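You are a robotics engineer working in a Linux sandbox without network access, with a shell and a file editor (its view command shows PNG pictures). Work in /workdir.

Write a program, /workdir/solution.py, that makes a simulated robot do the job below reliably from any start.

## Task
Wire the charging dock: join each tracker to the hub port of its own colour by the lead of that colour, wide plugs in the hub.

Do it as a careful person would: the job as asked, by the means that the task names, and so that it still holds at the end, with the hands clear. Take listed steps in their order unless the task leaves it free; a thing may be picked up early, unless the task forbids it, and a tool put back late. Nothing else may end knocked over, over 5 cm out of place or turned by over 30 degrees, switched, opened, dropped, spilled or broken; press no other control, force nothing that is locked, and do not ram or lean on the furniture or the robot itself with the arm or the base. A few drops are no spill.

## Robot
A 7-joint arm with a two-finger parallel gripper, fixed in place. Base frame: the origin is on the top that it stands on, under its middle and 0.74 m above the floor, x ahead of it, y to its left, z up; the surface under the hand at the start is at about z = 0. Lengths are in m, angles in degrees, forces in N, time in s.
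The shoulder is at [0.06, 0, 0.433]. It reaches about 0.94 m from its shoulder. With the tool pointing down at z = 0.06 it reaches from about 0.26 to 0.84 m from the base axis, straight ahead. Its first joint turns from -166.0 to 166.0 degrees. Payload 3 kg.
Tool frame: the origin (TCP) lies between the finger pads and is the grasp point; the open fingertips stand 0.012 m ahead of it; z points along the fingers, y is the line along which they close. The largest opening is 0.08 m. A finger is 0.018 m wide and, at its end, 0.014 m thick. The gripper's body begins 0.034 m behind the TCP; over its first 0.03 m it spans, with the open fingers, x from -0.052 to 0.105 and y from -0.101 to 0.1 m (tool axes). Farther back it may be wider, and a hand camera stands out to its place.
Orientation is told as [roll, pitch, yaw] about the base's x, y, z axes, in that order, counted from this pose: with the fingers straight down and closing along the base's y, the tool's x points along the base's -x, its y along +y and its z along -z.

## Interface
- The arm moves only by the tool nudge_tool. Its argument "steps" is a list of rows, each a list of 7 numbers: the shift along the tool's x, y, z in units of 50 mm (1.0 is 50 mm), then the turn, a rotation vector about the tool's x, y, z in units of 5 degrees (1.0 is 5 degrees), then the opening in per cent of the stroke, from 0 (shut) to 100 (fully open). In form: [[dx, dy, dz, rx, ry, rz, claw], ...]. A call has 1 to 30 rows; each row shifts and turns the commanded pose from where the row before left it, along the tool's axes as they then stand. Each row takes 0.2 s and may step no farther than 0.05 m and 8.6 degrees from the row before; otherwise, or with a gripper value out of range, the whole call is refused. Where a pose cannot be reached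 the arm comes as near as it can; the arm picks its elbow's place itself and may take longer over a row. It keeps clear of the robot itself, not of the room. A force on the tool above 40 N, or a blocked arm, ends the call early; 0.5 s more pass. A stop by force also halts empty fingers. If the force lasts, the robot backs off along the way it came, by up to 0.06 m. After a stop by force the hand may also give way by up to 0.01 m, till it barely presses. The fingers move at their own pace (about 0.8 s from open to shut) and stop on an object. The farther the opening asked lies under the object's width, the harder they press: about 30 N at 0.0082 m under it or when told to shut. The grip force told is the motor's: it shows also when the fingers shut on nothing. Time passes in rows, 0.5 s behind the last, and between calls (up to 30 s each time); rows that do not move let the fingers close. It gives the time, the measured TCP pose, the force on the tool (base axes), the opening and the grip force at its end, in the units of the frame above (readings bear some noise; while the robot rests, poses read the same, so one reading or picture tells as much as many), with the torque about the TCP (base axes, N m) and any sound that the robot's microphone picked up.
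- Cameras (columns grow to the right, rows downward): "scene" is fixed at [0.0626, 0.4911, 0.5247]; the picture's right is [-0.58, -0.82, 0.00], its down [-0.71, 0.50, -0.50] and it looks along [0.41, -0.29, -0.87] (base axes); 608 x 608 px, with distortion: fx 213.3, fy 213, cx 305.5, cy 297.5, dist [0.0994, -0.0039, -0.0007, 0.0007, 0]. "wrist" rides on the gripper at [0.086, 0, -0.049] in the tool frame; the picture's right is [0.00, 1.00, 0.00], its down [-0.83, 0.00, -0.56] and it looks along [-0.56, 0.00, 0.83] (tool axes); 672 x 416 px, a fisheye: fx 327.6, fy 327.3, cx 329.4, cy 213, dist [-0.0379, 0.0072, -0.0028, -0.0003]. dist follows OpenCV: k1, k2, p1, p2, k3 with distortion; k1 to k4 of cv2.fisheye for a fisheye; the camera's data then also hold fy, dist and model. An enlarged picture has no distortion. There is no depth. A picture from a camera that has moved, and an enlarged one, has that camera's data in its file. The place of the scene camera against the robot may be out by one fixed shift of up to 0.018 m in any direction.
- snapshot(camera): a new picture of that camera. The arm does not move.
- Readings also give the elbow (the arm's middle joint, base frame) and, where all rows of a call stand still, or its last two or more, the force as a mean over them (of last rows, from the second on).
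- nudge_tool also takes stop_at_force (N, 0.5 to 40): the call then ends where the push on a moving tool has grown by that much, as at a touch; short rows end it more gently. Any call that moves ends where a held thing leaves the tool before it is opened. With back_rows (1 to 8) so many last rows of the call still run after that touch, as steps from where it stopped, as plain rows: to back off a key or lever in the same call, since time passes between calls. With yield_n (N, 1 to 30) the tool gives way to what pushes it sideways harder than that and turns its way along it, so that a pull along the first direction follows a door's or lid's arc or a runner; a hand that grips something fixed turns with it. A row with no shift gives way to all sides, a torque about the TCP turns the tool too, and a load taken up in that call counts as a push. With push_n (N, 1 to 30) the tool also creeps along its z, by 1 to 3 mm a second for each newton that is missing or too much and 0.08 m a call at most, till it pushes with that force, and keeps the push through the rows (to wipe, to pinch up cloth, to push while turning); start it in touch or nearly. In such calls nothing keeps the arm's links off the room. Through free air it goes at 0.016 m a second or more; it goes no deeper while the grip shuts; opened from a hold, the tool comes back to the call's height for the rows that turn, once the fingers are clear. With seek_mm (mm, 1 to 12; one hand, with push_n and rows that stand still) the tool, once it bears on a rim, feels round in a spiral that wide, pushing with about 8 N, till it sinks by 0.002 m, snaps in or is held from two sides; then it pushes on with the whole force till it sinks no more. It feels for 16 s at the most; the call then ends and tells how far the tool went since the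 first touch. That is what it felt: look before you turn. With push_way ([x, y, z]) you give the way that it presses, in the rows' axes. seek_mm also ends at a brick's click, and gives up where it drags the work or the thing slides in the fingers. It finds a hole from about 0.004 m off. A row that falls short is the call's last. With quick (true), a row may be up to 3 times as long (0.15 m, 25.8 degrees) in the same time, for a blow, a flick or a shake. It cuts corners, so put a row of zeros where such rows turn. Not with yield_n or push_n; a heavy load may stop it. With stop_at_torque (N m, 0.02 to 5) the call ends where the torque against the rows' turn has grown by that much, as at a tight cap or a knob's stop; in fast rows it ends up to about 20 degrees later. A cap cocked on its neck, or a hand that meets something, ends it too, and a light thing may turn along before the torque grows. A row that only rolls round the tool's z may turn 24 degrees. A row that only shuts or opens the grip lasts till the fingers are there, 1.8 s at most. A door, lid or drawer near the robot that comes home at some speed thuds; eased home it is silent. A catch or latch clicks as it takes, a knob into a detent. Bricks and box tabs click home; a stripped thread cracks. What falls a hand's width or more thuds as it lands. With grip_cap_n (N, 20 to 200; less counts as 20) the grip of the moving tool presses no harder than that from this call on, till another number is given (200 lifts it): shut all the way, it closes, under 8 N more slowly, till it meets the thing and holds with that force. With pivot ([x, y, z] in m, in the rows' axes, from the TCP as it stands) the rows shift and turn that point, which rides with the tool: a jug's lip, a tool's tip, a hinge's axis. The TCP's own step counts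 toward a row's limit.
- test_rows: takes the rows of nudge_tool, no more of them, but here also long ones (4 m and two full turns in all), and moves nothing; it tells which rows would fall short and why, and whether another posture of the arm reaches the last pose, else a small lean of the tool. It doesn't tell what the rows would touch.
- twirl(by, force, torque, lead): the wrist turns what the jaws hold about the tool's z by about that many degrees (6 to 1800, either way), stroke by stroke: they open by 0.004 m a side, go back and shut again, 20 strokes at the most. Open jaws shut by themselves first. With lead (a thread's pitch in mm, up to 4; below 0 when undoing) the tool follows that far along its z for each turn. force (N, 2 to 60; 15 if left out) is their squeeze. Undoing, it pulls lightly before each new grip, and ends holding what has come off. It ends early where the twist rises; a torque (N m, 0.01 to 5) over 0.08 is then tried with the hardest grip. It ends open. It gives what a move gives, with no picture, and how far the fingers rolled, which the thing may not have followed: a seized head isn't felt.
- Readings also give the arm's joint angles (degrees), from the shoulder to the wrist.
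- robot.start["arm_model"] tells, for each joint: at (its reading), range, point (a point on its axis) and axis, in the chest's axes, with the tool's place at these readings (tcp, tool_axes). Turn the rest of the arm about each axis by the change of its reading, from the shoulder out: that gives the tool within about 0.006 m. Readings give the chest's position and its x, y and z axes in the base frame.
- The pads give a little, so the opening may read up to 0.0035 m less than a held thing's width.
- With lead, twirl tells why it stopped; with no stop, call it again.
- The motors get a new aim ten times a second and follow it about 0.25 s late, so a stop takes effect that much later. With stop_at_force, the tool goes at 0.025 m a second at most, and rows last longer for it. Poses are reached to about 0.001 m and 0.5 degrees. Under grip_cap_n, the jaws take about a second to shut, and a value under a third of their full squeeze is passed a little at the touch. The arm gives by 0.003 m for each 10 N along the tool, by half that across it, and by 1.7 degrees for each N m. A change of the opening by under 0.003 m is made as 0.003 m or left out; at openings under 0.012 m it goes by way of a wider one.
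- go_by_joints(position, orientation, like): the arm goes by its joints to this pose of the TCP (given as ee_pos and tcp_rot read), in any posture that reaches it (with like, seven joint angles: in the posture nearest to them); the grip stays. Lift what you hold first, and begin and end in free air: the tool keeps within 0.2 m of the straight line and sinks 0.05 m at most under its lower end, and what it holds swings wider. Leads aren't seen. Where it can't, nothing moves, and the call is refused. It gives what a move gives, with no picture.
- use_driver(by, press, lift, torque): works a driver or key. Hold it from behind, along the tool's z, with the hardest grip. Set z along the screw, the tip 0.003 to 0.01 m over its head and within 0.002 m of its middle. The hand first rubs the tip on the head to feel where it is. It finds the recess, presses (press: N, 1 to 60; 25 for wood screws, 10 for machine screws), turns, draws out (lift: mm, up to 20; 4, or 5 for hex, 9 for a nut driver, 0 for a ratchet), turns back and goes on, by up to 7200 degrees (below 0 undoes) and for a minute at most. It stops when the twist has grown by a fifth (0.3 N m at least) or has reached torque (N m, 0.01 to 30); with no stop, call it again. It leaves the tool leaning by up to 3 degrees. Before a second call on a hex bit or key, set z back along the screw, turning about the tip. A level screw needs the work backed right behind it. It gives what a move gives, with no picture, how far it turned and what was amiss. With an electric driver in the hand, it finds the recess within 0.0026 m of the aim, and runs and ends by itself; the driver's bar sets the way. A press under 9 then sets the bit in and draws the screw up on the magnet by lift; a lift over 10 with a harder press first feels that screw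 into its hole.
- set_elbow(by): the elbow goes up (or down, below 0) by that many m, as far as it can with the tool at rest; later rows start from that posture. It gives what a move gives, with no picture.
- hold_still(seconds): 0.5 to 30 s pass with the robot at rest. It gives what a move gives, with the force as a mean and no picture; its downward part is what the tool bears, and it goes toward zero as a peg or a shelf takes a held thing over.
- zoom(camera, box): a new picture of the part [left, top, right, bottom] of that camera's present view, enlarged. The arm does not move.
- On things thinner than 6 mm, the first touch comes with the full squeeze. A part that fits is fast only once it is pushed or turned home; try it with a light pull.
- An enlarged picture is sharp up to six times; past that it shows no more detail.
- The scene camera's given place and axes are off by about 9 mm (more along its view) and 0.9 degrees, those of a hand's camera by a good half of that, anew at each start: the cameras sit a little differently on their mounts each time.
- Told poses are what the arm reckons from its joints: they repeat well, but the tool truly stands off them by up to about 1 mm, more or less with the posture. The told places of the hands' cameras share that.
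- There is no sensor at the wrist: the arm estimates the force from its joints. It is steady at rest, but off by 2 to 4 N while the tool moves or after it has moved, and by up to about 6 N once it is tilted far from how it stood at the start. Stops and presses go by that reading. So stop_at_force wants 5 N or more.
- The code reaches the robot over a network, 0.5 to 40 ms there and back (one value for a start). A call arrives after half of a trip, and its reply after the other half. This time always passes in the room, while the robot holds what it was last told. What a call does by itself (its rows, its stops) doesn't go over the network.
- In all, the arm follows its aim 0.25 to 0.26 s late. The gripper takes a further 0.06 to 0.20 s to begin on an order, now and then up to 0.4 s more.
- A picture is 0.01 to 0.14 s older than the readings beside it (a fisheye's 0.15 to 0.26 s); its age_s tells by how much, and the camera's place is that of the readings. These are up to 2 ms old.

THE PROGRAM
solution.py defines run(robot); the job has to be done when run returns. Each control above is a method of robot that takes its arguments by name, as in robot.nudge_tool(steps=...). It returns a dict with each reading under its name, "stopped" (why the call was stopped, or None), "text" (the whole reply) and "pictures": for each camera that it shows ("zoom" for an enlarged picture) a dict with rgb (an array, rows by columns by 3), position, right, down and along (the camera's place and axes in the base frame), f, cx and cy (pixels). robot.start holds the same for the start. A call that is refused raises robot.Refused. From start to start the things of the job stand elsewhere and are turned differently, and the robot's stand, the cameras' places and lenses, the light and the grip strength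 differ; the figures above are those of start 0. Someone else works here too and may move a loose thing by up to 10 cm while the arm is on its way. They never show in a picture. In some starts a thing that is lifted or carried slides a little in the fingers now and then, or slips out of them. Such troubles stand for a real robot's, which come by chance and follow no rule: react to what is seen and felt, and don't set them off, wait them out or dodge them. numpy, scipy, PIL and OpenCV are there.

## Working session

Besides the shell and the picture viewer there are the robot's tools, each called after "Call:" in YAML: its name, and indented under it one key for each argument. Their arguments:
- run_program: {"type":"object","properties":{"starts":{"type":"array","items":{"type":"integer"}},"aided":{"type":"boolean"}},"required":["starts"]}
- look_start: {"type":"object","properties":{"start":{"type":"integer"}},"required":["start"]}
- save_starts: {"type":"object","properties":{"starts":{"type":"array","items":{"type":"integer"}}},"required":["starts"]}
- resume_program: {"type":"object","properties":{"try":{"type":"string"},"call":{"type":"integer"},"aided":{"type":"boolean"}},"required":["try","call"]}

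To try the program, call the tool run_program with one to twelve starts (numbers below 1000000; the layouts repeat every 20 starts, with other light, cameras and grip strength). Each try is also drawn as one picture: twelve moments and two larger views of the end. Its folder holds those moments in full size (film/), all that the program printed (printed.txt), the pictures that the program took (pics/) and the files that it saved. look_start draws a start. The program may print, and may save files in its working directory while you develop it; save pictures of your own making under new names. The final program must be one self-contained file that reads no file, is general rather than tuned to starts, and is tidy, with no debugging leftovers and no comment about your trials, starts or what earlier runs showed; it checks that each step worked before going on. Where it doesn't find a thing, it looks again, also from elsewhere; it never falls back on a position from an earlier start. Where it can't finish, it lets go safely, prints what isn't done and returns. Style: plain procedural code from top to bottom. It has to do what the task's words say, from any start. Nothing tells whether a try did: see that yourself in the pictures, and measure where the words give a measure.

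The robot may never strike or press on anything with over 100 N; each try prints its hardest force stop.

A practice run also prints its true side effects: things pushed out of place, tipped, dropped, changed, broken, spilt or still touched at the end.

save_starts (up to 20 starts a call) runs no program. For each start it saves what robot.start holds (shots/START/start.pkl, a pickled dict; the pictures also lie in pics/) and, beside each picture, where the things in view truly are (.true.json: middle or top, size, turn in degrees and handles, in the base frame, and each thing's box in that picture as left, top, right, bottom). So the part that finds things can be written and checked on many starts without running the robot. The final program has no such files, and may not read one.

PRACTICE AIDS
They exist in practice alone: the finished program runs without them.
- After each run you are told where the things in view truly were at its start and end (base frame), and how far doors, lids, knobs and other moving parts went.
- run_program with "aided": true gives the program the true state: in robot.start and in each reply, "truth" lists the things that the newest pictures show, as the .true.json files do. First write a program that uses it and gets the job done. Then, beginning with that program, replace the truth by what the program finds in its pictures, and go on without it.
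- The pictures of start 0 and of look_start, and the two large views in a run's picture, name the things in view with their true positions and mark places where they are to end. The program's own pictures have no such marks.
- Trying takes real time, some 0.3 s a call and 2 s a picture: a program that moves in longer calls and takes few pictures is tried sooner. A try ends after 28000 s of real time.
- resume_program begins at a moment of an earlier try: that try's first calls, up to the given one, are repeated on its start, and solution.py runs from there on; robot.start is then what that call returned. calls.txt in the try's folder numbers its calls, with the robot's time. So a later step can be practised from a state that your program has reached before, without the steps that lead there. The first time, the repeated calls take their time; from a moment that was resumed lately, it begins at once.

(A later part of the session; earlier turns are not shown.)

Call:
run_program:
  starts: [213,217,216,201,202,208,214,218,205,219,233,237]

```text
start 213: the program ran to its end; ended at 351 s after 233 calls; force stops 0; side effects: none; picture: runs/035_start213/film.png
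truly, at the start (base frame, m): red lead middle [0.45, 0.506, 0.002]; wide red plug middle [0.509, 0.421, 0.005], turned -164.0 degrees; narrow red plug middle [0.452, 0.403, 0.005], turned -164.0 degrees; yellow lead middle [0.416, 0.515, 0.003]; wide yellow plug middle [0.4, 0.409, 0.005], turned 156.0 degrees; narrow yellow plug middle [0.348, 0.441, 0.005], turned 156.0 degrees; green lead middle [0.399, 0.416, 0.004]; wide green plug middle [0.446, 0.328, 0.005], turned -164.0 degrees; narrow green plug middle [0.388, 0.313, 0.005], turned -164.0 degrees; blue lead middle [0.232, 0.458, 0.002]; wide blue plug middle [0.275, 0.363, 0.005], turned -171.0 degrees; narrow blue plug middle [0.217, 0.357, 0.005], turned -175.0 degrees; white lead middle [0.181, 0.479, 0.004]; wide white plug middle [0.164, 0.376, 0.005], turned 154.0 degrees; narrow white plug middle [0.111, 0.404, 0.005], turned 154.0 degrees
truly, at the end (base frame, m): red lead middle [0.421, 0.363, 0.02]; wide red plug middle [0.346, 0.284, 0.034], turned 180.0 degrees; narrow red plug middle [0.493, 0.286, 0.034], turned -180.0 degrees; yellow lead middle [0.464, 0.37, 0.02]; wide yellow plug middle [0.375, 0.284, 0.034], turned 0.0 degrees; narrow yellow plug middle [0.565, 0.286, 0.034], turned -179.0 degrees; green lead middle [0.221, 0.37, 0.017]; wide green plug middle [0.316, 0.285, 0.034], turned -176.0 degrees; narrow green plug middle [0.114, 0.286, 0.034], turned 178.0 degrees; blue lead middle [0.336, 0.373, 0.02]; wide blue plug middle [0.433, 0.285, 0.034], turned -179.0 degrees; narrow blue plug middle [0.257, 0.286, 0.034], turned 180.0 degrees; white lead middle [0.297, 0.367, 0.021]; wide white plug middle [0.404, 0.285, 0.034], turned -180.0 degrees; narrow white plug middle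 [0.186, 0.286, 0.033], turned 179.0 degrees; cooler middle [-0.058, 0.443, 0.053], turned 180.0 degrees
All five leads are plugged in.
real s 664 cpu 61.0

start 217: the program ran to its end; ended at 494 s after 320 calls; force stops 0; side effects: none; picture: runs/035_start217/film.png
truly, at the start (base frame, m): red lead middle [0.522, 0.473, 0.003]; wide red plug middle [0.595, 0.4, 0.005], turned -151.0 degrees; narrow red plug middle [0.542, 0.371, 0.005], turned -153.0 degrees; yellow lead middle [0.486, 0.473, 0.003]; wide yellow plug middle [0.489, 0.362, 0.005], turned 172.0 degrees; narrow yellow plug middle [0.436, 0.391, 0.005], turned 170.0 degrees; green lead middle [0.328, 0.407, 0.002]; wide green plug middle [0.375, 0.314, 0.005], turned -170.0 degrees; narrow green plug middle [0.316, 0.305, 0.005], turned -170.0 degrees; blue lead middle [0.238, 0.43, 0.002]; wide blue plug middle [0.268, 0.33, 0.005], turned 180.0 degrees; narrow blue plug middle [0.208, 0.332, 0.005], turned 180.0 degrees; white lead middle [0.141, 0.42, 0.002]; wide white plug middle [0.136, 0.316, 0.005], turned 161.0 degrees; narrow white plug middle [0.08, 0.337, 0.005], turned 161.0 degrees
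truly, at the end (base frame, m): red lead middle [0.418, 0.365, 0.025]; wide red plug middle [0.346, 0.285, 0.033], turned 179.0 degrees; narrow red plug middle [0.492, 0.286, 0.034], turned -176.0 degrees; yellow lead middle [0.472, 0.366, 0.022]; wide yellow plug middle [0.376, 0.285, 0.033], turned 177.0 degrees; narrow yellow plug middle [0.564, 0.286, 0.034], turned -175.0 degrees; green lead middle [0.219, 0.369, 0.014]; wide green plug middle [0.316, 0.285, 0.033], turned -178.0 degrees; narrow green plug middle [0.114, 0.286, 0.034], turned 177.0 degrees; blue lead middle [0.343, 0.373, 0.017]; wide blue plug middle [0.433, 0.285, 0.034], turned -179.0 degrees; narrow blue plug middle [0.257, 0.286, 0.034], turned 179.0 degrees; white lead middle [0.294, 0.366, 0.02]; wide white plug middle [0.404, 0.285, 0.034], turned -179.0 degrees; narrow white plug middle [0.185, 0.286, 0.034], turned 180.0 degrees; cooler middle [-0.058, 0.443, 0.053], turned 180.0 degrees
All five leads are plugged in.
real s 944 cpu 90.2

start 216: the program ran to its end; ended at 465 s after 267 calls; force stops 1, the hardest at 40 N; side effects: none; picture: runs/035_start216/film.png
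truly, at the start (base frame, m): red lead middle [0.571, 0.475, 0.002]; wide red plug middle [0.604, 0.376, 0.005], turned -179.0 degrees; narrow red plug middle [0.544, 0.376, 0.005], turned -179.0 degrees; yellow lead middle [0.498, 0.401, 0.002]; wide yellow plug middle [0.51, 0.298, 0.005], turned 170.0 degrees; narrow yellow plug middle [0.451, 0.31, 0.005], turned 170.0 degrees; green lead middle [0.354, 0.394, 0.002]; wide green plug middle [0.381, 0.294, 0.005], turned 179.0 degrees; narrow green plug middle [0.321, 0.296, 0.005], turned 179.0 degrees; blue lead middle [0.276, 0.395, 0.002]; wide blue plug middle [0.285, 0.292, 0.005], turned 168.0 degrees; narrow blue plug middle [0.227, 0.305, 0.005], turned 168.0 degrees; white lead middle [0.046, 0.445, 0.002]; wide white plug middle [0.11, 0.363, 0.005], turned -159.0 degrees; narrow white plug middle [0.054, 0.342, 0.005], turned -159.0 degrees; cooler middle [-0.059, 0.443, 0.053], turned 180.0 degrees
truly, at the end (base frame, m): red lead middle [0.422, 0.364, 0.02]; wide red plug middle [0.347, 0.285, 0.034], turned 176.0 degrees; narrow red plug middle [0.492, 0.286, 0.034], turned -178.0 degrees; yellow lead middle [0.468, 0.352, 0.019]; wide yellow plug middle [0.374, 0.285, 0.034], turned -178.0 degrees; narrow yellow plug middle [0.564, 0.286, 0.034], turned -177.0 degrees; green lead middle [0.217, 0.37, 0.018]; wide green plug middle [0.317, 0.285, 0.034], turned -179.0 degrees; narrow green plug middle [0.114, 0.286, 0.034], turned 178.0 degrees; blue lead middle [0.345, 0.374, 0.015]; wide blue plug middle [0.432, 0.285, 0.034], turned -178.0 degrees; narrow blue plug middle [0.257, 0.286, 0.034], turned 179.0 degrees; white lead middle [0.295, 0.368, 0.019]; wide white plug middle [0.403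, 0.285, 0.034], turned -176.0 degrees; narrow white plug middle [0.186, 0.286, 0.033], turned 177.0 degrees
All five leads are plugged in.
real s 882 cpu 79.3

start 201: the program ran to its end; ended at 373 s after 233 calls; force stops 0; side effects: none; picture: runs/035_start201/film.png
truly, at the start (base frame, m): red lead middle [0.59, 0.426, 0.002]; wide red plug middle [0.608, 0.323, 0.005], turned 173.0 degrees; narrow red plug middle [0.548, 0.332, 0.005], turned 173.0 degrees; yellow lead middle [0.445, 0.454, 0.002]; wide yellow plug middle [0.486, 0.358, 0.005], turned -174.0 degrees; narrow yellow plug middle [0.427, 0.353, 0.005], turned -174.0 degrees; green lead middle [0.304, 0.458, 0.003]; wide green plug middle [0.361, 0.371, 0.005], turned -164.0 degrees; narrow green plug middle [0.303, 0.356, 0.005], turned -165.0 degrees; blue lead middle [0.281, 0.451, 0.004]; wide blue plug middle [0.255, 0.334, 0.005], turned 159.0 degrees; narrow blue plug middle [0.207, 0.402, 0.005], turned 155.0 degrees; white lead middle [0.133, 0.425, 0.002]; wide white plug middle [0.157, 0.324, 0.005], turned 177.0 degrees; narrow white plug middle [0.098, 0.329, 0.005], turned 177.0 degrees
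truly, at the end (base frame, m): red lead middle [0.421, 0.364, 0.021]; wide red plug middle [0.346, 0.285, 0.033], turned 179.0 degrees; narrow red plug middle [0.493, 0.286, 0.034], turned -179.0 degrees; yellow lead middle [0.469, 0.354, 0.019]; wide yellow plug middle [0.375, 0.284, 0.034], turned 180.0 degrees; narrow yellow plug middle [0.564, 0.286, 0.033], turned -177.0 degrees; green lead middle [0.214, 0.37, 0.017]; wide green plug middle [0.316, 0.286, 0.033], turned -178.0 degrees; narrow green plug middle [0.113, 0.286, 0.034], turned 179.0 degrees; blue lead middle [0.333, 0.365, 0.023]; wide blue plug middle [0.433, 0.284, 0.034], turned 0.0 degrees; narrow blue plug middle [0.258, 0.286, 0.033], turned 179.0 degrees; white lead middle [0.298, 0.368, 0.031]; wide white plug middle [0.404, 0.285, 0.033], turned -179.0 degrees; narrow white plug middle [0.185, 0.286, 0.034], turned -180.0 degrees; cooler middle [-0.058, 0.443, 0.053], turned 180.0 degrees
All five leads are plugged in.
real s 690 cpu 64.5

start 202: the program ran to its end; ended at 372 s after 249 calls; force stops 0; side effects: none; picture: runs/035_start202/film.png
truly, at the start (base frame, m): red lead middle [0.381, 0.537, 0.0]; wide red plug middle [0.411, 0.438, 0.005], turned -180.0 degrees; narrow red plug middle [0.351, 0.439, 0.005], turned -180.0 degrees; yellow lead middle [0.427, 0.41, 0.004]; wide yellow plug middle [0.441, 0.309, 0.005], turned 171.0 degrees; narrow yellow plug middle [0.382, 0.319, 0.005], turned 171.0 degrees; green lead middle [0.283, 0.427, 0.002]; wide green plug middle [0.25, 0.329, 0.005], turned 145.0 degrees; narrow green plug middle [0.202, 0.364, 0.005], turned 145.0 degrees; blue lead middle [0.11, 0.455, 0.002]; wide blue plug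 middle [0.143, 0.356, 0.005], turned -179.0 degrees; narrow blue plug middle [0.083, 0.356, 0.005], turned -179.0 degrees; white lead middle [0.012, 0.473, 0.002]; wide white plug middle [0.046, 0.375, 0.005], turned -178.0 degrees; narrow white plug middle [-0.014, 0.374, 0.005], turned -178.0 degrees; cooler middle [-0.158, 0.443, 0.053], turned 180.0 degrees
truly, at the end (base frame, m): red lead middle [0.319, 0.363, 0.018]; wide red plug middle [0.246, 0.285, 0.034], turned 180.0 degrees; narrow red plug middle [0.393, 0.286, 0.033], turned -179.0 degrees; yellow lead middle [0.38, 0.368, 0.017]; wide yellow plug middle [0.275, 0.285, 0.034], turned 180.0 degrees; narrow yellow plug middle [0.465, 0.287, 0.033], turned 0.0 degrees; green lead middle [0.12, 0.369, 0.017]; wide green plug middle [0.217, 0.285, 0.034], turned -180.0 degrees; narrow green plug middle [0.014, 0.286, 0.034], turned 177.0 degrees; blue lead middle [0.239, 0.374, 0.018]; wide blue plug middle [0.332, 0.286, 0.033], turned -178.0 degrees; narrow blue plug middle [0.157, 0.286, 0.034], turned 180.0 degrees; white lead middle [0.195, 0.367, 0.021]; wide white plug middle [0.304, 0.285, 0.033], turned -179.0 degrees; narrow white plug middle [0.085, 0.286, 0.034], turned -180.0 degrees; cooler middle [-0.158, 0.443, 0.053], turned 180.0 degrees
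All five leads are plugged in.
real s 656 cpu 62.0

start 208: the program ran to its end; ended at 365 s after 245 calls; force stops 0; side effects: none; picture: runs/035_start208/film.png
truly, at the start (base frame, m): red lead middle [0.373, 0.466, 0.002]; wide red plug middle [0.419, 0.372, 0.005], turned -170.0 degrees; narrow red plug middle [0.36, 0.364, 0.005], turned -170.0 degrees; yellow lead middle [0.275, 0.439, 0.002]; wide yellow plug middle [0.297, 0.337, 0.005], turned 176.0 degrees; narrow yellow plug middle [0.238, 0.343, 0.005], turned 176.0 degrees; green lead middle [0.333, 0.357, 0.007]; wide green plug middle [0.372, 0.262, 0.005], turned -177.0 degrees; narrow green plug middle [0.312, 0.26, 0.005], turned -177.0 degrees; blue lead middle [0.155, 0.432, 0.002]; wide blue plug middle [0.155, 0.328, 0.005], turned 163.0 degrees; narrow blue plug middle [0.098, 0.347, 0.005], turned 163.0 degrees; white lead middle [-0.017, 0.366, 0.002]; wide white plug middle [0.047, 0.284, 0.005], turned -159.0 degrees; narrow white plug middle [-0.01, 0.264, 0.005], turned -159.0 degrees
truly, at the end (base frame, m): red lead middle [0.319, 0.313, 0.02]; wide red plug middle [0.246, 0.235, 0.034], turned 180.0 degrees; narrow red plug middle [0.393, 0.236, 0.034], turned -180.0 degrees; yellow lead middle [0.369, 0.311, 0.026]; wide yellow plug middle [0.275, 0.236, 0.033], turned -180.0 degrees; narrow yellow plug middle [0.465, 0.236, 0.034], turned -179.0 degrees; green lead middle [0.138, 0.311, 0.021]; wide green plug middle [0.217, 0.235, 0.034], turned 179.0 degrees; narrow green plug middle [0.014, 0.236, 0.034], turned 177.0 degrees; blue lead middle [0.223, 0.307, 0.024]; wide blue plug middle [0.332, 0.235, 0.034], turned -177.0 degrees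; narrow blue plug middle [0.156, 0.236, 0.034], turned -177.0 degrees; white lead middle [0.197, 0.315, 0.017]; wide white plug middle [0.304, 0.235, 0.034], turned -180.0 degrees; narrow white plug middle [0.084, 0.236, 0.033], turned -179.0 degrees; cooler middle [-0.159, 0.393, 0.053], turned -180.0 degrees
All five leads are plugged in.
real s 671 cpu 63.6

start 214: the program ran to its end; ended at 581 s after 403 calls; force stops 0; side effects: none; picture: runs/035_start214/film.png
truly, at the start (base frame, m): red lead middle [0.543, 0.496, 0.003]; wide red plug middle [0.57, 0.395, 0.005], turned 178.0 degrees; narrow red plug middle [0.51, 0.399, 0.005], turned 178.0 degrees; yellow lead middle [0.508, 0.409, 0.002]; wide yellow plug middle [0.529, 0.307, 0.005], turned 175.0 degrees; narrow yellow plug middle [0.469, 0.313, 0.005], turned 175.0 degrees; green lead middle [0.336, 0.452, 0.002]; wide green plug middle [0.366, 0.352, 0.005], turned 180.0 degrees; narrow green plug middle [0.306, 0.354, 0.005], turned 180.0 degrees; blue lead middle [0.26, 0.431, 0.002]; wide blue plug middle [0.27, 0.327, 0.005], turned 169.0 degrees; narrow blue plug middle [0.212, 0.34, 0.005], turned 169.0 degrees; white lead middle [0.046, 0.461, 0.002]; wide white plug middle [0.128, 0.398, 0.005], turned -144.0 degrees; narrow white plug middle [0.079, 0.364, 0.005], turned -144.0 degrees
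truly, at the end (base frame, m): red lead middle [0.421, 0.363, 0.02]; wide red plug middle [0.346, 0.285, 0.034], turned 179.0 degrees; narrow red plug middle [0.492, 0.286, 0.033], turned -178.0 degrees; yellow lead middle [0.469, 0.352, 0.018]; wide yellow plug middle [0.375, 0.285, 0.034], turned 180.0 degrees; narrow yellow plug middle [0.565, 0.286, 0.034], turned -179.0 degrees; green lead middle [0.219, 0.37, 0.016]; wide green plug middle [0.316, 0.286, 0.034], turned -178.0 degrees; narrow green plug middle [0.113, 0.286, 0.034], turned 180.0 degrees; blue lead middle [0.342, 0.373, 0.018]; wide blue plug middle [0.433, 0.285, 0.034], turned -180.0 degrees; narrow blue plug middle [0.259, 0.29, 0.038], turned 175.0 degrees; white lead middle [0.296, 0.367, 0.022]; wide white plug middle [0.404, 0.285, 0.034], turned -180.0 degrees; narrow white plug middle [0.185, 0.286, 0.034], turned 180.0 degrees; cooler middle [-0.059, 0.443, 0.053], turned -180.0 degrees
Not done: these plugs are not in their ports: narrow blue
real s 936 cpu 92.5

start 218: the program ran to its end; ended at 347 s after 229 calls; force stops 0; side effects: none; picture: runs/035_start218/film.png
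truly, at the start (base frame, m): red lead middle [0.468, 0.53, 0.001]; wide red plug middle [0.504, 0.432, 0.005], turned -177.0 degrees; narrow red plug middle [0.444, 0.431, 0.005], turned -177.0 degrees; yellow lead middle [0.518, 0.409, 0.004]; wide yellow plug middle [0.5, 0.308, 0.005], turned 152.0 degrees; narrow yellow plug middle [0.448, 0.336, 0.005], turned 152.0 degrees; green lead middle [0.299, 0.459, 0.002]; wide green plug middle [0.367, 0.38, 0.005], turned -155.0 degrees; narrow green plug middle [0.312, 0.358, 0.005], turned -157.0 degrees; blue lead middle [0.226, 0.482, 0.003]; wide blue plug middle [0.253, 0.38, 0.005], turned -179.0 degrees; narrow blue plug middle [0.207, 0.387, 0.005], turned -176.0 degrees; white lead middle [0.138, 0.481, 0.002]; wide white plug middle [0.148, 0.376, 0.005], turned 174.0 degrees; narrow white plug middle [0.091, 0.392, 0.005], turned 166.0 degrees
truly, at the end (base frame, m): red lead middle [0.419, 0.362, 0.017]; wide red plug middle [0.346, 0.284, 0.034], turned 180.0 degrees; narrow red plug middle [0.492, 0.286, 0.033], turned -179.0 degrees; yellow lead middle [0.473, 0.35, 0.019]; wide yellow plug middle [0.376, 0.285, 0.034], turned 179.0 degrees; narrow yellow plug middle [0.564, 0.286, 0.033], turned -178.0 degrees; green lead middle [0.223, 0.37, 0.017]; wide green plug middle [0.317, 0.285, 0.033], turned -179.0 degrees; narrow green plug middle [0.114, 0.287, 0.033], turned 176.0 degrees; blue lead middle [0.336, 0.373, 0.018]; wide blue plug middle [0.433, 0.285, 0.033], turned -178.0 degrees; narrow blue plug middle [0.257, 0.286, 0.034], turned 180.0 degrees; white lead middle [0.296, 0.367, 0.02]; wide white plug middle [0.404, 0.285, 0.034], turned -180.0 degrees; narrow white plug middle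 [0.185, 0.287, 0.033], turned 180.0 degrees; cooler middle [-0.058, 0.443, 0.053], turned 180.0 degrees
All five leads are plugged in.
real s 588 cpu 65.5

start 205: the program ran to its end; ended at 452 s after 281 calls; force stops 0; side effects: none; picture: runs/035_start205/film.png
truly, at the start (base frame, m): red lead middle [0.553, 0.427, 0.003]; wide red plug middle [0.587, 0.329, 0.005], turned -176.0 degrees; narrow red plug middle [0.528, 0.326, 0.005], turned -179.0 degrees; yellow lead middle [0.494, 0.473, 0.002]; wide yellow plug middle [0.458, 0.375, 0.005], turned 149.0 degrees; narrow yellow plug middle [0.412, 0.412, 0.005], turned 142.0 degrees; green lead middle [0.326, 0.443, 0.002]; wide green plug middle [0.357, 0.344, 0.005], turned -180.0 degrees; narrow green plug middle [0.297, 0.344, 0.005], turned -180.0 degrees; blue lead middle [0.196, 0.424, 0.002]; wide blue plug middle [0.239, 0.329, 0.005], turned -173.0 degrees; narrow blue plug middle [0.179, 0.323, 0.005], turned -173.0 degrees; white lead middle [0.056, 0.439, 0.002]; wide white plug middle [0.129, 0.365, 0.005], turned -152.0 degrees; narrow white plug middle [0.076, 0.338, 0.005], turned -152.0 degrees; cooler middle [-0.059, 0.443, 0.053], turned -180.0 degrees
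truly, at the end (base frame, m): red lead middle [0.43, 0.369, 0.025]; wide red plug middle [0.346, 0.285, 0.033], turned 179.0 degrees; narrow red plug middle [0.493, 0.286, 0.034], turned -179.0 degrees; yellow lead middle [0.469, 0.354, 0.021]; wide yellow plug middle [0.375, 0.285, 0.034], turned 179.0 degrees; narrow yellow plug middle [0.564, 0.286, 0.034], turned -176.0 degrees; green lead middle [0.216, 0.37, 0.018]; wide green plug middle [0.317, 0.285, 0.034], turned -179.0 degrees; narrow green plug middle [0.114, 0.286, 0.034], turned 177.0 degrees; blue lead middle [0.341, 0.375, 0.017]; wide blue plug middle [0.432, 0.286, 0.033], turned -177.0 degrees; narrow blue plug middle [0.257, 0.286, 0.034], turned 179.0 degrees; white lead middle [0.295, 0.366, 0.019]; wide white plug middle [0.404, 0.285, 0.033], turned -179.0 degrees; narrow white plug middle [0.185, 0.286, 0.033], turned 180.0 degrees
All five leads are plugged in.
real s 829 cpu 81.7

start 219: the program ran to its end; ended at 377 s after 234 calls; force stops 0; side effects: none; picture: runs/035_start219/film.png
truly, at the start (base frame, m): red lead middle [0.492, 0.482, 0.002]; wide red plug middle [0.573, 0.416, 0.005], turned -146.0 degrees; narrow red plug middle [0.523, 0.384, 0.005], turned -146.0 degrees; yellow lead middle [0.359, 0.519, 0.002]; wide yellow plug middle [0.406, 0.425, 0.005], turned -170.0 degrees; narrow yellow plug middle [0.345, 0.417, 0.005], turned -172.0 degrees; green lead middle [0.392, 0.44, 0.002]; wide green plug middle [0.454, 0.362, 0.005], turned -162.0 degrees; narrow green plug middle [0.4, 0.333, 0.005], turned -159.0 degrees; blue lead middle [0.21, 0.455, 0.002]; wide blue plug middle [0.265, 0.366, 0.005], turned -166.0 degrees;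 narrow blue plug middle [0.206, 0.352, 0.005], turned -166.0 degrees; white lead middle [0.078, 0.468, 0.002]; wide white plug middle [0.154, 0.397, 0.005], turned -150.0 degrees; narrow white plug middle [0.102, 0.368, 0.005], turned -150.0 degrees
truly, at the end (base frame, m): red lead middle [0.423, 0.365, 0.02]; wide red plug middle [0.346, 0.285, 0.033], turned 179.0 degrees; narrow red plug middle [0.493, 0.286, 0.033], turned -179.0 degrees; yellow lead middle [0.458, 0.364, 0.025]; wide yellow plug middle [0.375, 0.285, 0.033], turned 180.0 degrees; narrow yellow plug middle [0.564, 0.286, 0.033], turned -177.0 degrees; green lead middle [0.217, 0.367, 0.017]; wide green plug middle [0.317, 0.285, 0.034], turned 179.0 degrees; narrow green plug middle [0.113, 0.286, 0.034], turned 179.0 degrees; blue lead middle [0.345, 0.373, 0.016]; wide blue plug middle [0.433, 0.284, 0.034], turned -180.0 degrees; narrow blue plug middle [0.257, 0.287, 0.033], turned -179.0 degrees; white lead middle [0.295, 0.366, 0.021]; wide white plug middle [0.404, 0.285, 0.034], turned -179.0 degrees; narrow white plug middle [0.185, 0.286, 0.034], turned -180.0 degrees; cooler middle [-0.058, 0.443, 0.053], turned 180.0 degrees
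All five leads are plugged in.
real s 698 cpu 65.4

start 233: the program ran to its end; ended at 384 s after 238 calls; force stops 0; side effects: none; picture: runs/035_start233/film.png
truly, at the start (base frame, m): red lead middle [0.45, 0.506, 0.002]; wide red plug middle [0.509, 0.421, 0.005], turned -164.0 degrees; narrow red plug middle [0.452, 0.403, 0.005], turned -164.0 degrees; yellow lead middle [0.416, 0.515, 0.003]; wide yellow plug middle [0.4, 0.409, 0.005], turned 156.0 degrees; narrow yellow plug middle [0.348, 0.441, 0.005], turned 156.0 degrees; green lead middle [0.399, 0.416, 0.004]; wide green plug middle [0.446, 0.328, 0.005], turned -164.0 degrees; narrow green plug middle [0.388, 0.313, 0.005], turned -164.0 degrees; blue lead middle [0.232, 0.458, 0.002]; wide blue plug middle [0.275, 0.363, 0.005], turned -171.0 degrees; narrow blue plug middle [0.217, 0.357, 0.005], turned -175.0 degrees; white lead middle [0.181, 0.479, 0.004]; wide white plug middle [0.164, 0.376, 0.005], turned 154.0 degrees; narrow white plug middle [0.111, 0.404, 0.005], turned 154.0 degrees; cooler middle [-0.058, 0.443, 0.053], turned 180.0 degrees
truly, at the end (base frame, m): red lead middle [0.419, 0.364, 0.019]; wide red plug middle [0.346, 0.284, 0.034], turned 180.0 degrees; narrow red plug middle [0.492, 0.286, 0.033], turned -177.0 degrees; yellow lead middle [0.464, 0.371, 0.02]; wide yellow plug middle [0.375, 0.285, 0.034], turned 0.0 degrees; narrow yellow plug middle [0.564, 0.287, 0.033], turned -178.0 degrees; green lead middle [0.224, 0.369, 0.017]; wide green plug middle [0.317, 0.285, 0.034], turned -180.0 degrees; narrow green plug middle [0.114, 0.286, 0.034], turned 177.0 degrees; blue lead middle [0.336, 0.373, 0.019]; wide blue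 plug middle [0.433, 0.286, 0.034], turned -179.0 degrees; narrow blue plug middle [0.257, 0.286, 0.034], turned 179.0 degrees; white lead middle [0.296, 0.367, 0.021]; wide white plug middle [0.404, 0.285, 0.034], turned -180.0 degrees; narrow white plug middle [0.185, 0.286, 0.033], turned 180.0 degrees; cooler middle [-0.058, 0.443, 0.053], turned 180.0 degrees
All five leads are plugged in.
real s 725 cpu 70.3

start 237: the program ran to its end; ended at 582 s after 370 calls; force stops 0; side effects: none; picture: runs/035_start237/film.png
truly, at the start (base frame, m): red lead middle [0.522, 0.473, 0.003]; wide red plug middle [0.595, 0.4, 0.005], turned -151.0 degrees; narrow red plug middle [0.542, 0.371, 0.005], turned -153.0 degrees; yellow lead middle [0.486, 0.473, 0.003]; wide yellow plug middle [0.489, 0.362, 0.005], turned 172.0 degrees; narrow yellow plug middle [0.436, 0.391, 0.005], turned 170.0 degrees; green lead middle [0.328, 0.407, 0.002]; wide green plug middle [0.375, 0.314, 0.005], turned -170.0 degrees; narrow green plug middle [0.316, 0.305, 0.005], turned -170.0 degrees; blue lead middle [0.238, 0.43, 0.002]; wide blue plug middle [0.268, 0.33, 0.005], turned 180.0 degrees; narrow blue plug middle [0.208, 0.332, 0.005], turned 180.0 degrees; white lead middle [0.141, 0.42, 0.002]; wide white plug middle [0.136, 0.316, 0.005], turned 161.0 degrees; narrow white plug middle [0.08, 0.337, 0.005], turned 161.0 degrees; cooler middle [-0.058, 0.443, 0.053], turned 180.0 degrees
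truly, at the end (base frame, m): red lead middle [0.422, 0.363, 0.018]; wide red plug middle [0.346, 0.285, 0.034], turned 179.0 degrees; narrow red plug middle [0.493, 0.286, 0.034], turned -179.0 degrees; yellow lead middle [0.466, 0.357, 0.02]; wide yellow plug middle [0.375, 0.285, 0.034], turned 180.0 degrees; narrow yellow plug middle [0.564, 0.286, 0.034], turned -178.0 degrees; green lead middle [0.222, 0.369, 0.016]; wide green plug middle [0.317, 0.285, 0.034], turned 180.0 degrees; narrow green plug middle [0.114, 0.286, 0.034], turned 175.0 degrees; blue lead middle [0.356, 0.368, 0.018]; wide blue plug middle [0.433, 0.285, 0.034], turned 179.0 degrees; narrow blue plug middle [0.257, 0.286, 0.034], turned 180.0 degrees; white lead middle [0.298, 0.349, 0.03]; wide white plug middle [0.403, 0.285, 0.033], turned 1.0 degrees; narrow white plug middle [0.186, 0.286, 0.034], turned 177.0 degrees; cooler middle [-0.058, 0.443, 0.053], turned 180.0 degrees
All five leads are plugged in.
real s 1146 cpu 93.1
```

```bash
cd /workdir; cat > dev/tr.sh <<'EOF'
#!/bin/bash
awk '/^  #/{n=$1; next} {print n, $0}' $1/trace.txt | cut -c1-${2:-175}
EOF
chmod +x dev/tr.sh; dev/tr.sh runs/035_start214 | grep -n "blue narrow" | head -3; dev/tr.sh runs/035_start214 | awk '/===== blue narrow/{g=1} g' | head -120
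```

```text
46:#149 ===== blue narrow 0.95 [-186.1   19.7] -48 False -0.51
54:#172 ===== blue narrow 0.93 [-134.9  115. ] -39 False -0.4
60:#189 seat blue narrow 0.85 [  0.9   3.    0.  -55.3]
#149 ===== blue narrow 0.95 [-186.1   19.7] -48 False -0.51
#150 grip body at -5 tilt 14 turn 20 roll 11 open 27 run-in 0 out [0. 0.] price 1.12 refused 0
#155 in hand narrow 0.35 [-0.3 -5.1  0.   2.2  0.  -0.1] 0.74 [  -0.4   -1.3   -3.   -30.8 -392.8   -1.1]
#157 seek  -15.9 [0.0024, -0.0206, 0.0033]
#159 in hand narrow 0.42 [ 0.2 14.   0.  63.8  0.   0. ] 0.5 [-0.2 15.  -7.  25.3 -0.2 -0.5]
#161 seek  -13.3 [0.0009, -0.0116, 0.0089]
#163 in hand narrow 0.37 [-0.  12.4  0.   6.3  0.  -0.3] 0.5 [  0.1   9.8   9.9  17.7 -39.    0.9]
#164 put down [-155.  100.] -52
#172 ===== blue narrow 0.93 [-134.9  115. ] -39 False -0.4
#173 grip body at 0 tilt 25 turn 0 roll 0 open 18 run-in 0 out [0. 0.] price 1.05 refused 0
#178 in hand narrow 0.45 [-1.  -0.1  0.  39.3  0.   0. ] 0.52 [  -0.1   -1.     4.3   -9.9 -155.6    0.4]
#180 press False True 0.0116 [-2.0, 15.7, -0.1]
#181 short 2.3
#184 press False True 0.0052 [-0.9, 29.4, 9.9]
#189 seat blue narrow 0.85 [  0.9   3.    0.  -55.3]
#191 seat blue narrow 0.84 [  1.    3.3   0.  -50.8]
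#191 ===== blue narrow proud
#197 press False False 0.0052 [0.8, 0.2, 0.8]
#201 seat blue narrow 0.85 [  0.9   0.9   0.  -24.7]
#203 seat blue narrow 0.84 [  0.5   0.5   0.  -33.9]
#203 ===== blue narrow proud
#207 take failed -0.6 0.011
#211 seat blue narrow 0.83 [  0.9   0.9   0.  -39. ]
#213 seat blue narrow 0.83 [  0.6   0.5   0.  -43.5]
#213 ===== blue narrow proud
#217 take failed -0.1 0.0
#221 seat blue narrow 0.83 [  0.2   0.8   0.  -30.6]
#223 seat blue narrow 0.84 [  0.5   0.7   0.  -34.9]
#223 ===== blue narrow proud
#227 take failed -0.6 0.0
#231 seat blue narrow 0.86 [  0.7   0.6   0.  -40.4]
#233 seat blue narrow 0.81 [  0.9   0.8   0.  -37.9]
#233 ===== blue narrow proud
#237 take failed 0.3 0.011
#241 seat blue narrow 0.85 [ -0.1   1.2   0.  -39.3]
#243 seat blue narrow 0.84 [  0.6   0.8   0.  -41.3]
#243 ===== blue narrow proud
#247 take failed 0.7 0.0
#251 seat blue narrow 0.86 [  1.1   0.6   0.  -37.6]
#253 seat blue narrow 0.84 [  0.6   0.8   0.  -42.8]
#253 ===== blue narrow proud
#257 take failed -0.1 0.0
#261 seat blue narrow 0.85 [  0.9   0.8   0.  -35.6]
#263 seat blue narrow 0.84 [  0.8   0.7   0.  -40.4]
#263 ===== blue narrow proud
#267 take failed -0.4 0.011
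#271 seat blue narrow 0.85 [  1.2   0.9   0.  -44.6]
#273 seat blue narrow 0.85 [  1.    0.7   0.  -46.9]
#273 ===== blue narrow proud
#277 take failed 0.5 0.0
#281 seat blue narrow 0.84 [  0.8   0.8   0.  -43.2]
#283 ===== red wide 0.97 [194.5 123.7] 4 False 0.32
#284 grip collar at -23 tilt 7 turn 0 roll 0 open 12 run-in -2 out [0. 0.] price 0.50 refused 0
#291 in hand wide 0.81 [-0.3 -2.3  0.  -5.   0.   5.5] 0.81 [-0.3 -2.2 -0.  -4.7 -7.5 10. ]
#291 in hand narrow 0.46 [  1.5  -1.9   0.    7.5   0.  -13. ] 0.55 [  1.1  -6.6   5.3   4.  129.2  -9. ]
#293 press True True 0.0048 [1.1, 19.4, -0.2]
#298 seat red wide 0.84 [ 0.4 -1.2  0.   3.2]
#302 ===== red narrow 0.95 [ 22.6 210. ] -137 False -0.5
#303 grip body at 0 tilt 14 turn 0 roll 0 open 18 run-in 0 out [0. 0.] price 0.00 refused 0
#310 in hand narrow 0.59 [-0.1 -3.   0.   0.7  0.   0.1] 0.63 [-0.2 -1.5 -1.4  5.9 28.1 -0.8]
#312 press False True 0.0116 [1.0, 13.2, -3.0]
#313 short 1.7
#316 press True True 0.0048 [0.9, 26.9, 0.0]
#321 seat red narrow 0.76 [-0.5 -0.4  0.  31. ]
#323 ===== white wide 0.79 [-246.2  127.4] 35 False 0.27
#324 grip collar at -23 tilt 7 turn 0 roll 0 open 12 run-in -2 out [0. 0.] price 0.50 refused 0
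#331 in hand wide 0.77 [-0.1 -2.9  0.  -3.8  0.  -2.5] 0.79 [-0.1 -3.2  0.6 -2.8 13.4  6.2]
#331 in hand narrow 0.44 [  1.7  -2.4   0.    8.6   0.  -35.8] 0.52 [  1.5  -5.2   3.2   6.  107.1 -20.6]
#333 press True True 0.0048 [0.4, 20.7, 0.0]
#338 seat white wide 0.96 [ 1.  -2.2  0.   1.8]
#342 ===== white narrow 0.73 [-224.5  105.7] -68 False -0.21
#343 grip body at -3 tilt 14 turn 10 roll 0 open 22 run-in 14 out [0. 0.] price 4.90 refused 0
#349 in hand narrow 0.42 [-0.3 10.6  0.  23.9  0.  -0. ] 0.51 [-0.2 12.6 -2.7  9.8 27.  -0.5]
#350 put down [-140.   80.] -34
#356 ===== white narrow 0.95 [-132.6   90.2] -34 False -0.33
#357 grip collar at -23 tilt 7 turn 0 roll 0 open 12 run-in -2 out [0. 0.] price 0.50 refused 0
#363 in hand narrow 0.57 [ -0.4  -2.1   0.  -10.5   0.  126.6] 0.72 [  -0.4   -1.5    0.5  -23.6 -118.8   90.8]
#365 press True True 0.005 [-1.4, 20.0, 1.6]
#370 seat white narrow 0.96 [ 0.6 -1.5  0.  -0.2]
#372 seat green narrow 0.85 [   5.     0.7    0.  -292.1]
#372 seat white narrow 0.82 [ 0.6 -1.5  0.   3.7]
#374 seat blue narrow 0.74 [-1.1  3.1  0.  35.3]
#374 seat blue wide 0.85 [-1.4 -0.4  0.  -0.3]
#374 seat green wide 0.94 [-1.   0.9  0.  10.9]
#374 seat red wide 0.81 [-0.6 -0.3  0.  -5.5]
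#374 seat white wide 0.72 [ -1.1  -0.3   0.  -11.9]
#374 seat yellow wide 0.67 [ -0.9   0.7   0.  -23.9]
#376 seat red narrow 0.78 [ 0.2 -0.7  0.   9. ]
#376 seat yellow narrow 0.64 [-0.2 -1.1  0.   9.5]
#378 seat blue narrow 0.84 [  2.5   1.9   0.  -98.8]
#380 seat green narrow 0.83 [   4.8    1.     0.  -275.5]
#382 seat green narrow 0.83 [   4.7    0.9    0.  -283.8]
#382 ===== green narrow proud
#388 press False True 0.0052 [1.2, 28.5, 0.1]
#393 seat green narrow 0.82 [ -0.2  -1.6   0.  -10.5]
#395 seat green narrow 0.79 [  0.   -1.7   0.  -13.5]
#395 seat white narrow 0.84 [ 0.7 -1.7  0.  -0.1]
#397 seat blue narrow 0.75 [-0.1  2.3  0.  34.7]
#397 seat blue wide 0.84 [-0.6 -1.5  0.  -6.8]
#397 seat green wide 0.95 [-0.3 -0.1  0.  23.7]
#397 seat red wide 0.82 [ 0.3 -1.4  0.  -6.2]
#397 seat white wide 0.76 [ -0.5  -1.4   0.  -25.1]
#397 seat yellow wide 0.69 [  0.2  -0.5   0.  -24.6]
#399 seat red narrow 0.76 [-0.2 -0.3  0.  10. ]
#399 seat yellow narrow 0.63 [-0.6 -0.6  0.  10.9]
#401 seat blue narrow 0.85 [  2.1   2.6   0.  -91.5]
#403 Not done: these plugs are not in their ports: narrow blue
```

```bash
cd /workdir; ls; wc -l src/*.py; cat dev/mk.sh; cat /tmp/ed.py; ls runs | tail -30
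```

```text
MUJOCO_LOG.TXT
__pycache__
dev
pics
runs
shots
solution.py
src
start0
  159 src/a_base.py
  118 src/b_arm.py
  228 src/c_dock.py
  212 src/d_plugs.py
   79 src/d_qheld.py
  256 src/e_bench.py
  262 src/f_grip.py
  475 src/g_run.py
 1789 total
#!/bin/bash
cd /workdir; cat src/[a-z]_*.py "$@" dev/harness.py > solution.py; python3 -m py_compile solution.py && wc -l solution.py
def sub(f,a,b):
    s=open(f).read(); assert s.count(a)==1,(f,a,s.count(a)); open(f,'w').write(s.replace(a,b))
028_start161
029_start161
030_start161
031_start161
032_start161
033_start161
034_start181
034_start182
034_start185
034_start188
034_start190
034_start192
034_start193
034_start194
034_start196
034_start197
034_start198
034_start199
035_start201
035_start202
035_start205
035_start208
035_start213
035_start214
035_start216
035_start217
035_start218
035_start219
035_start233
035_start237
```

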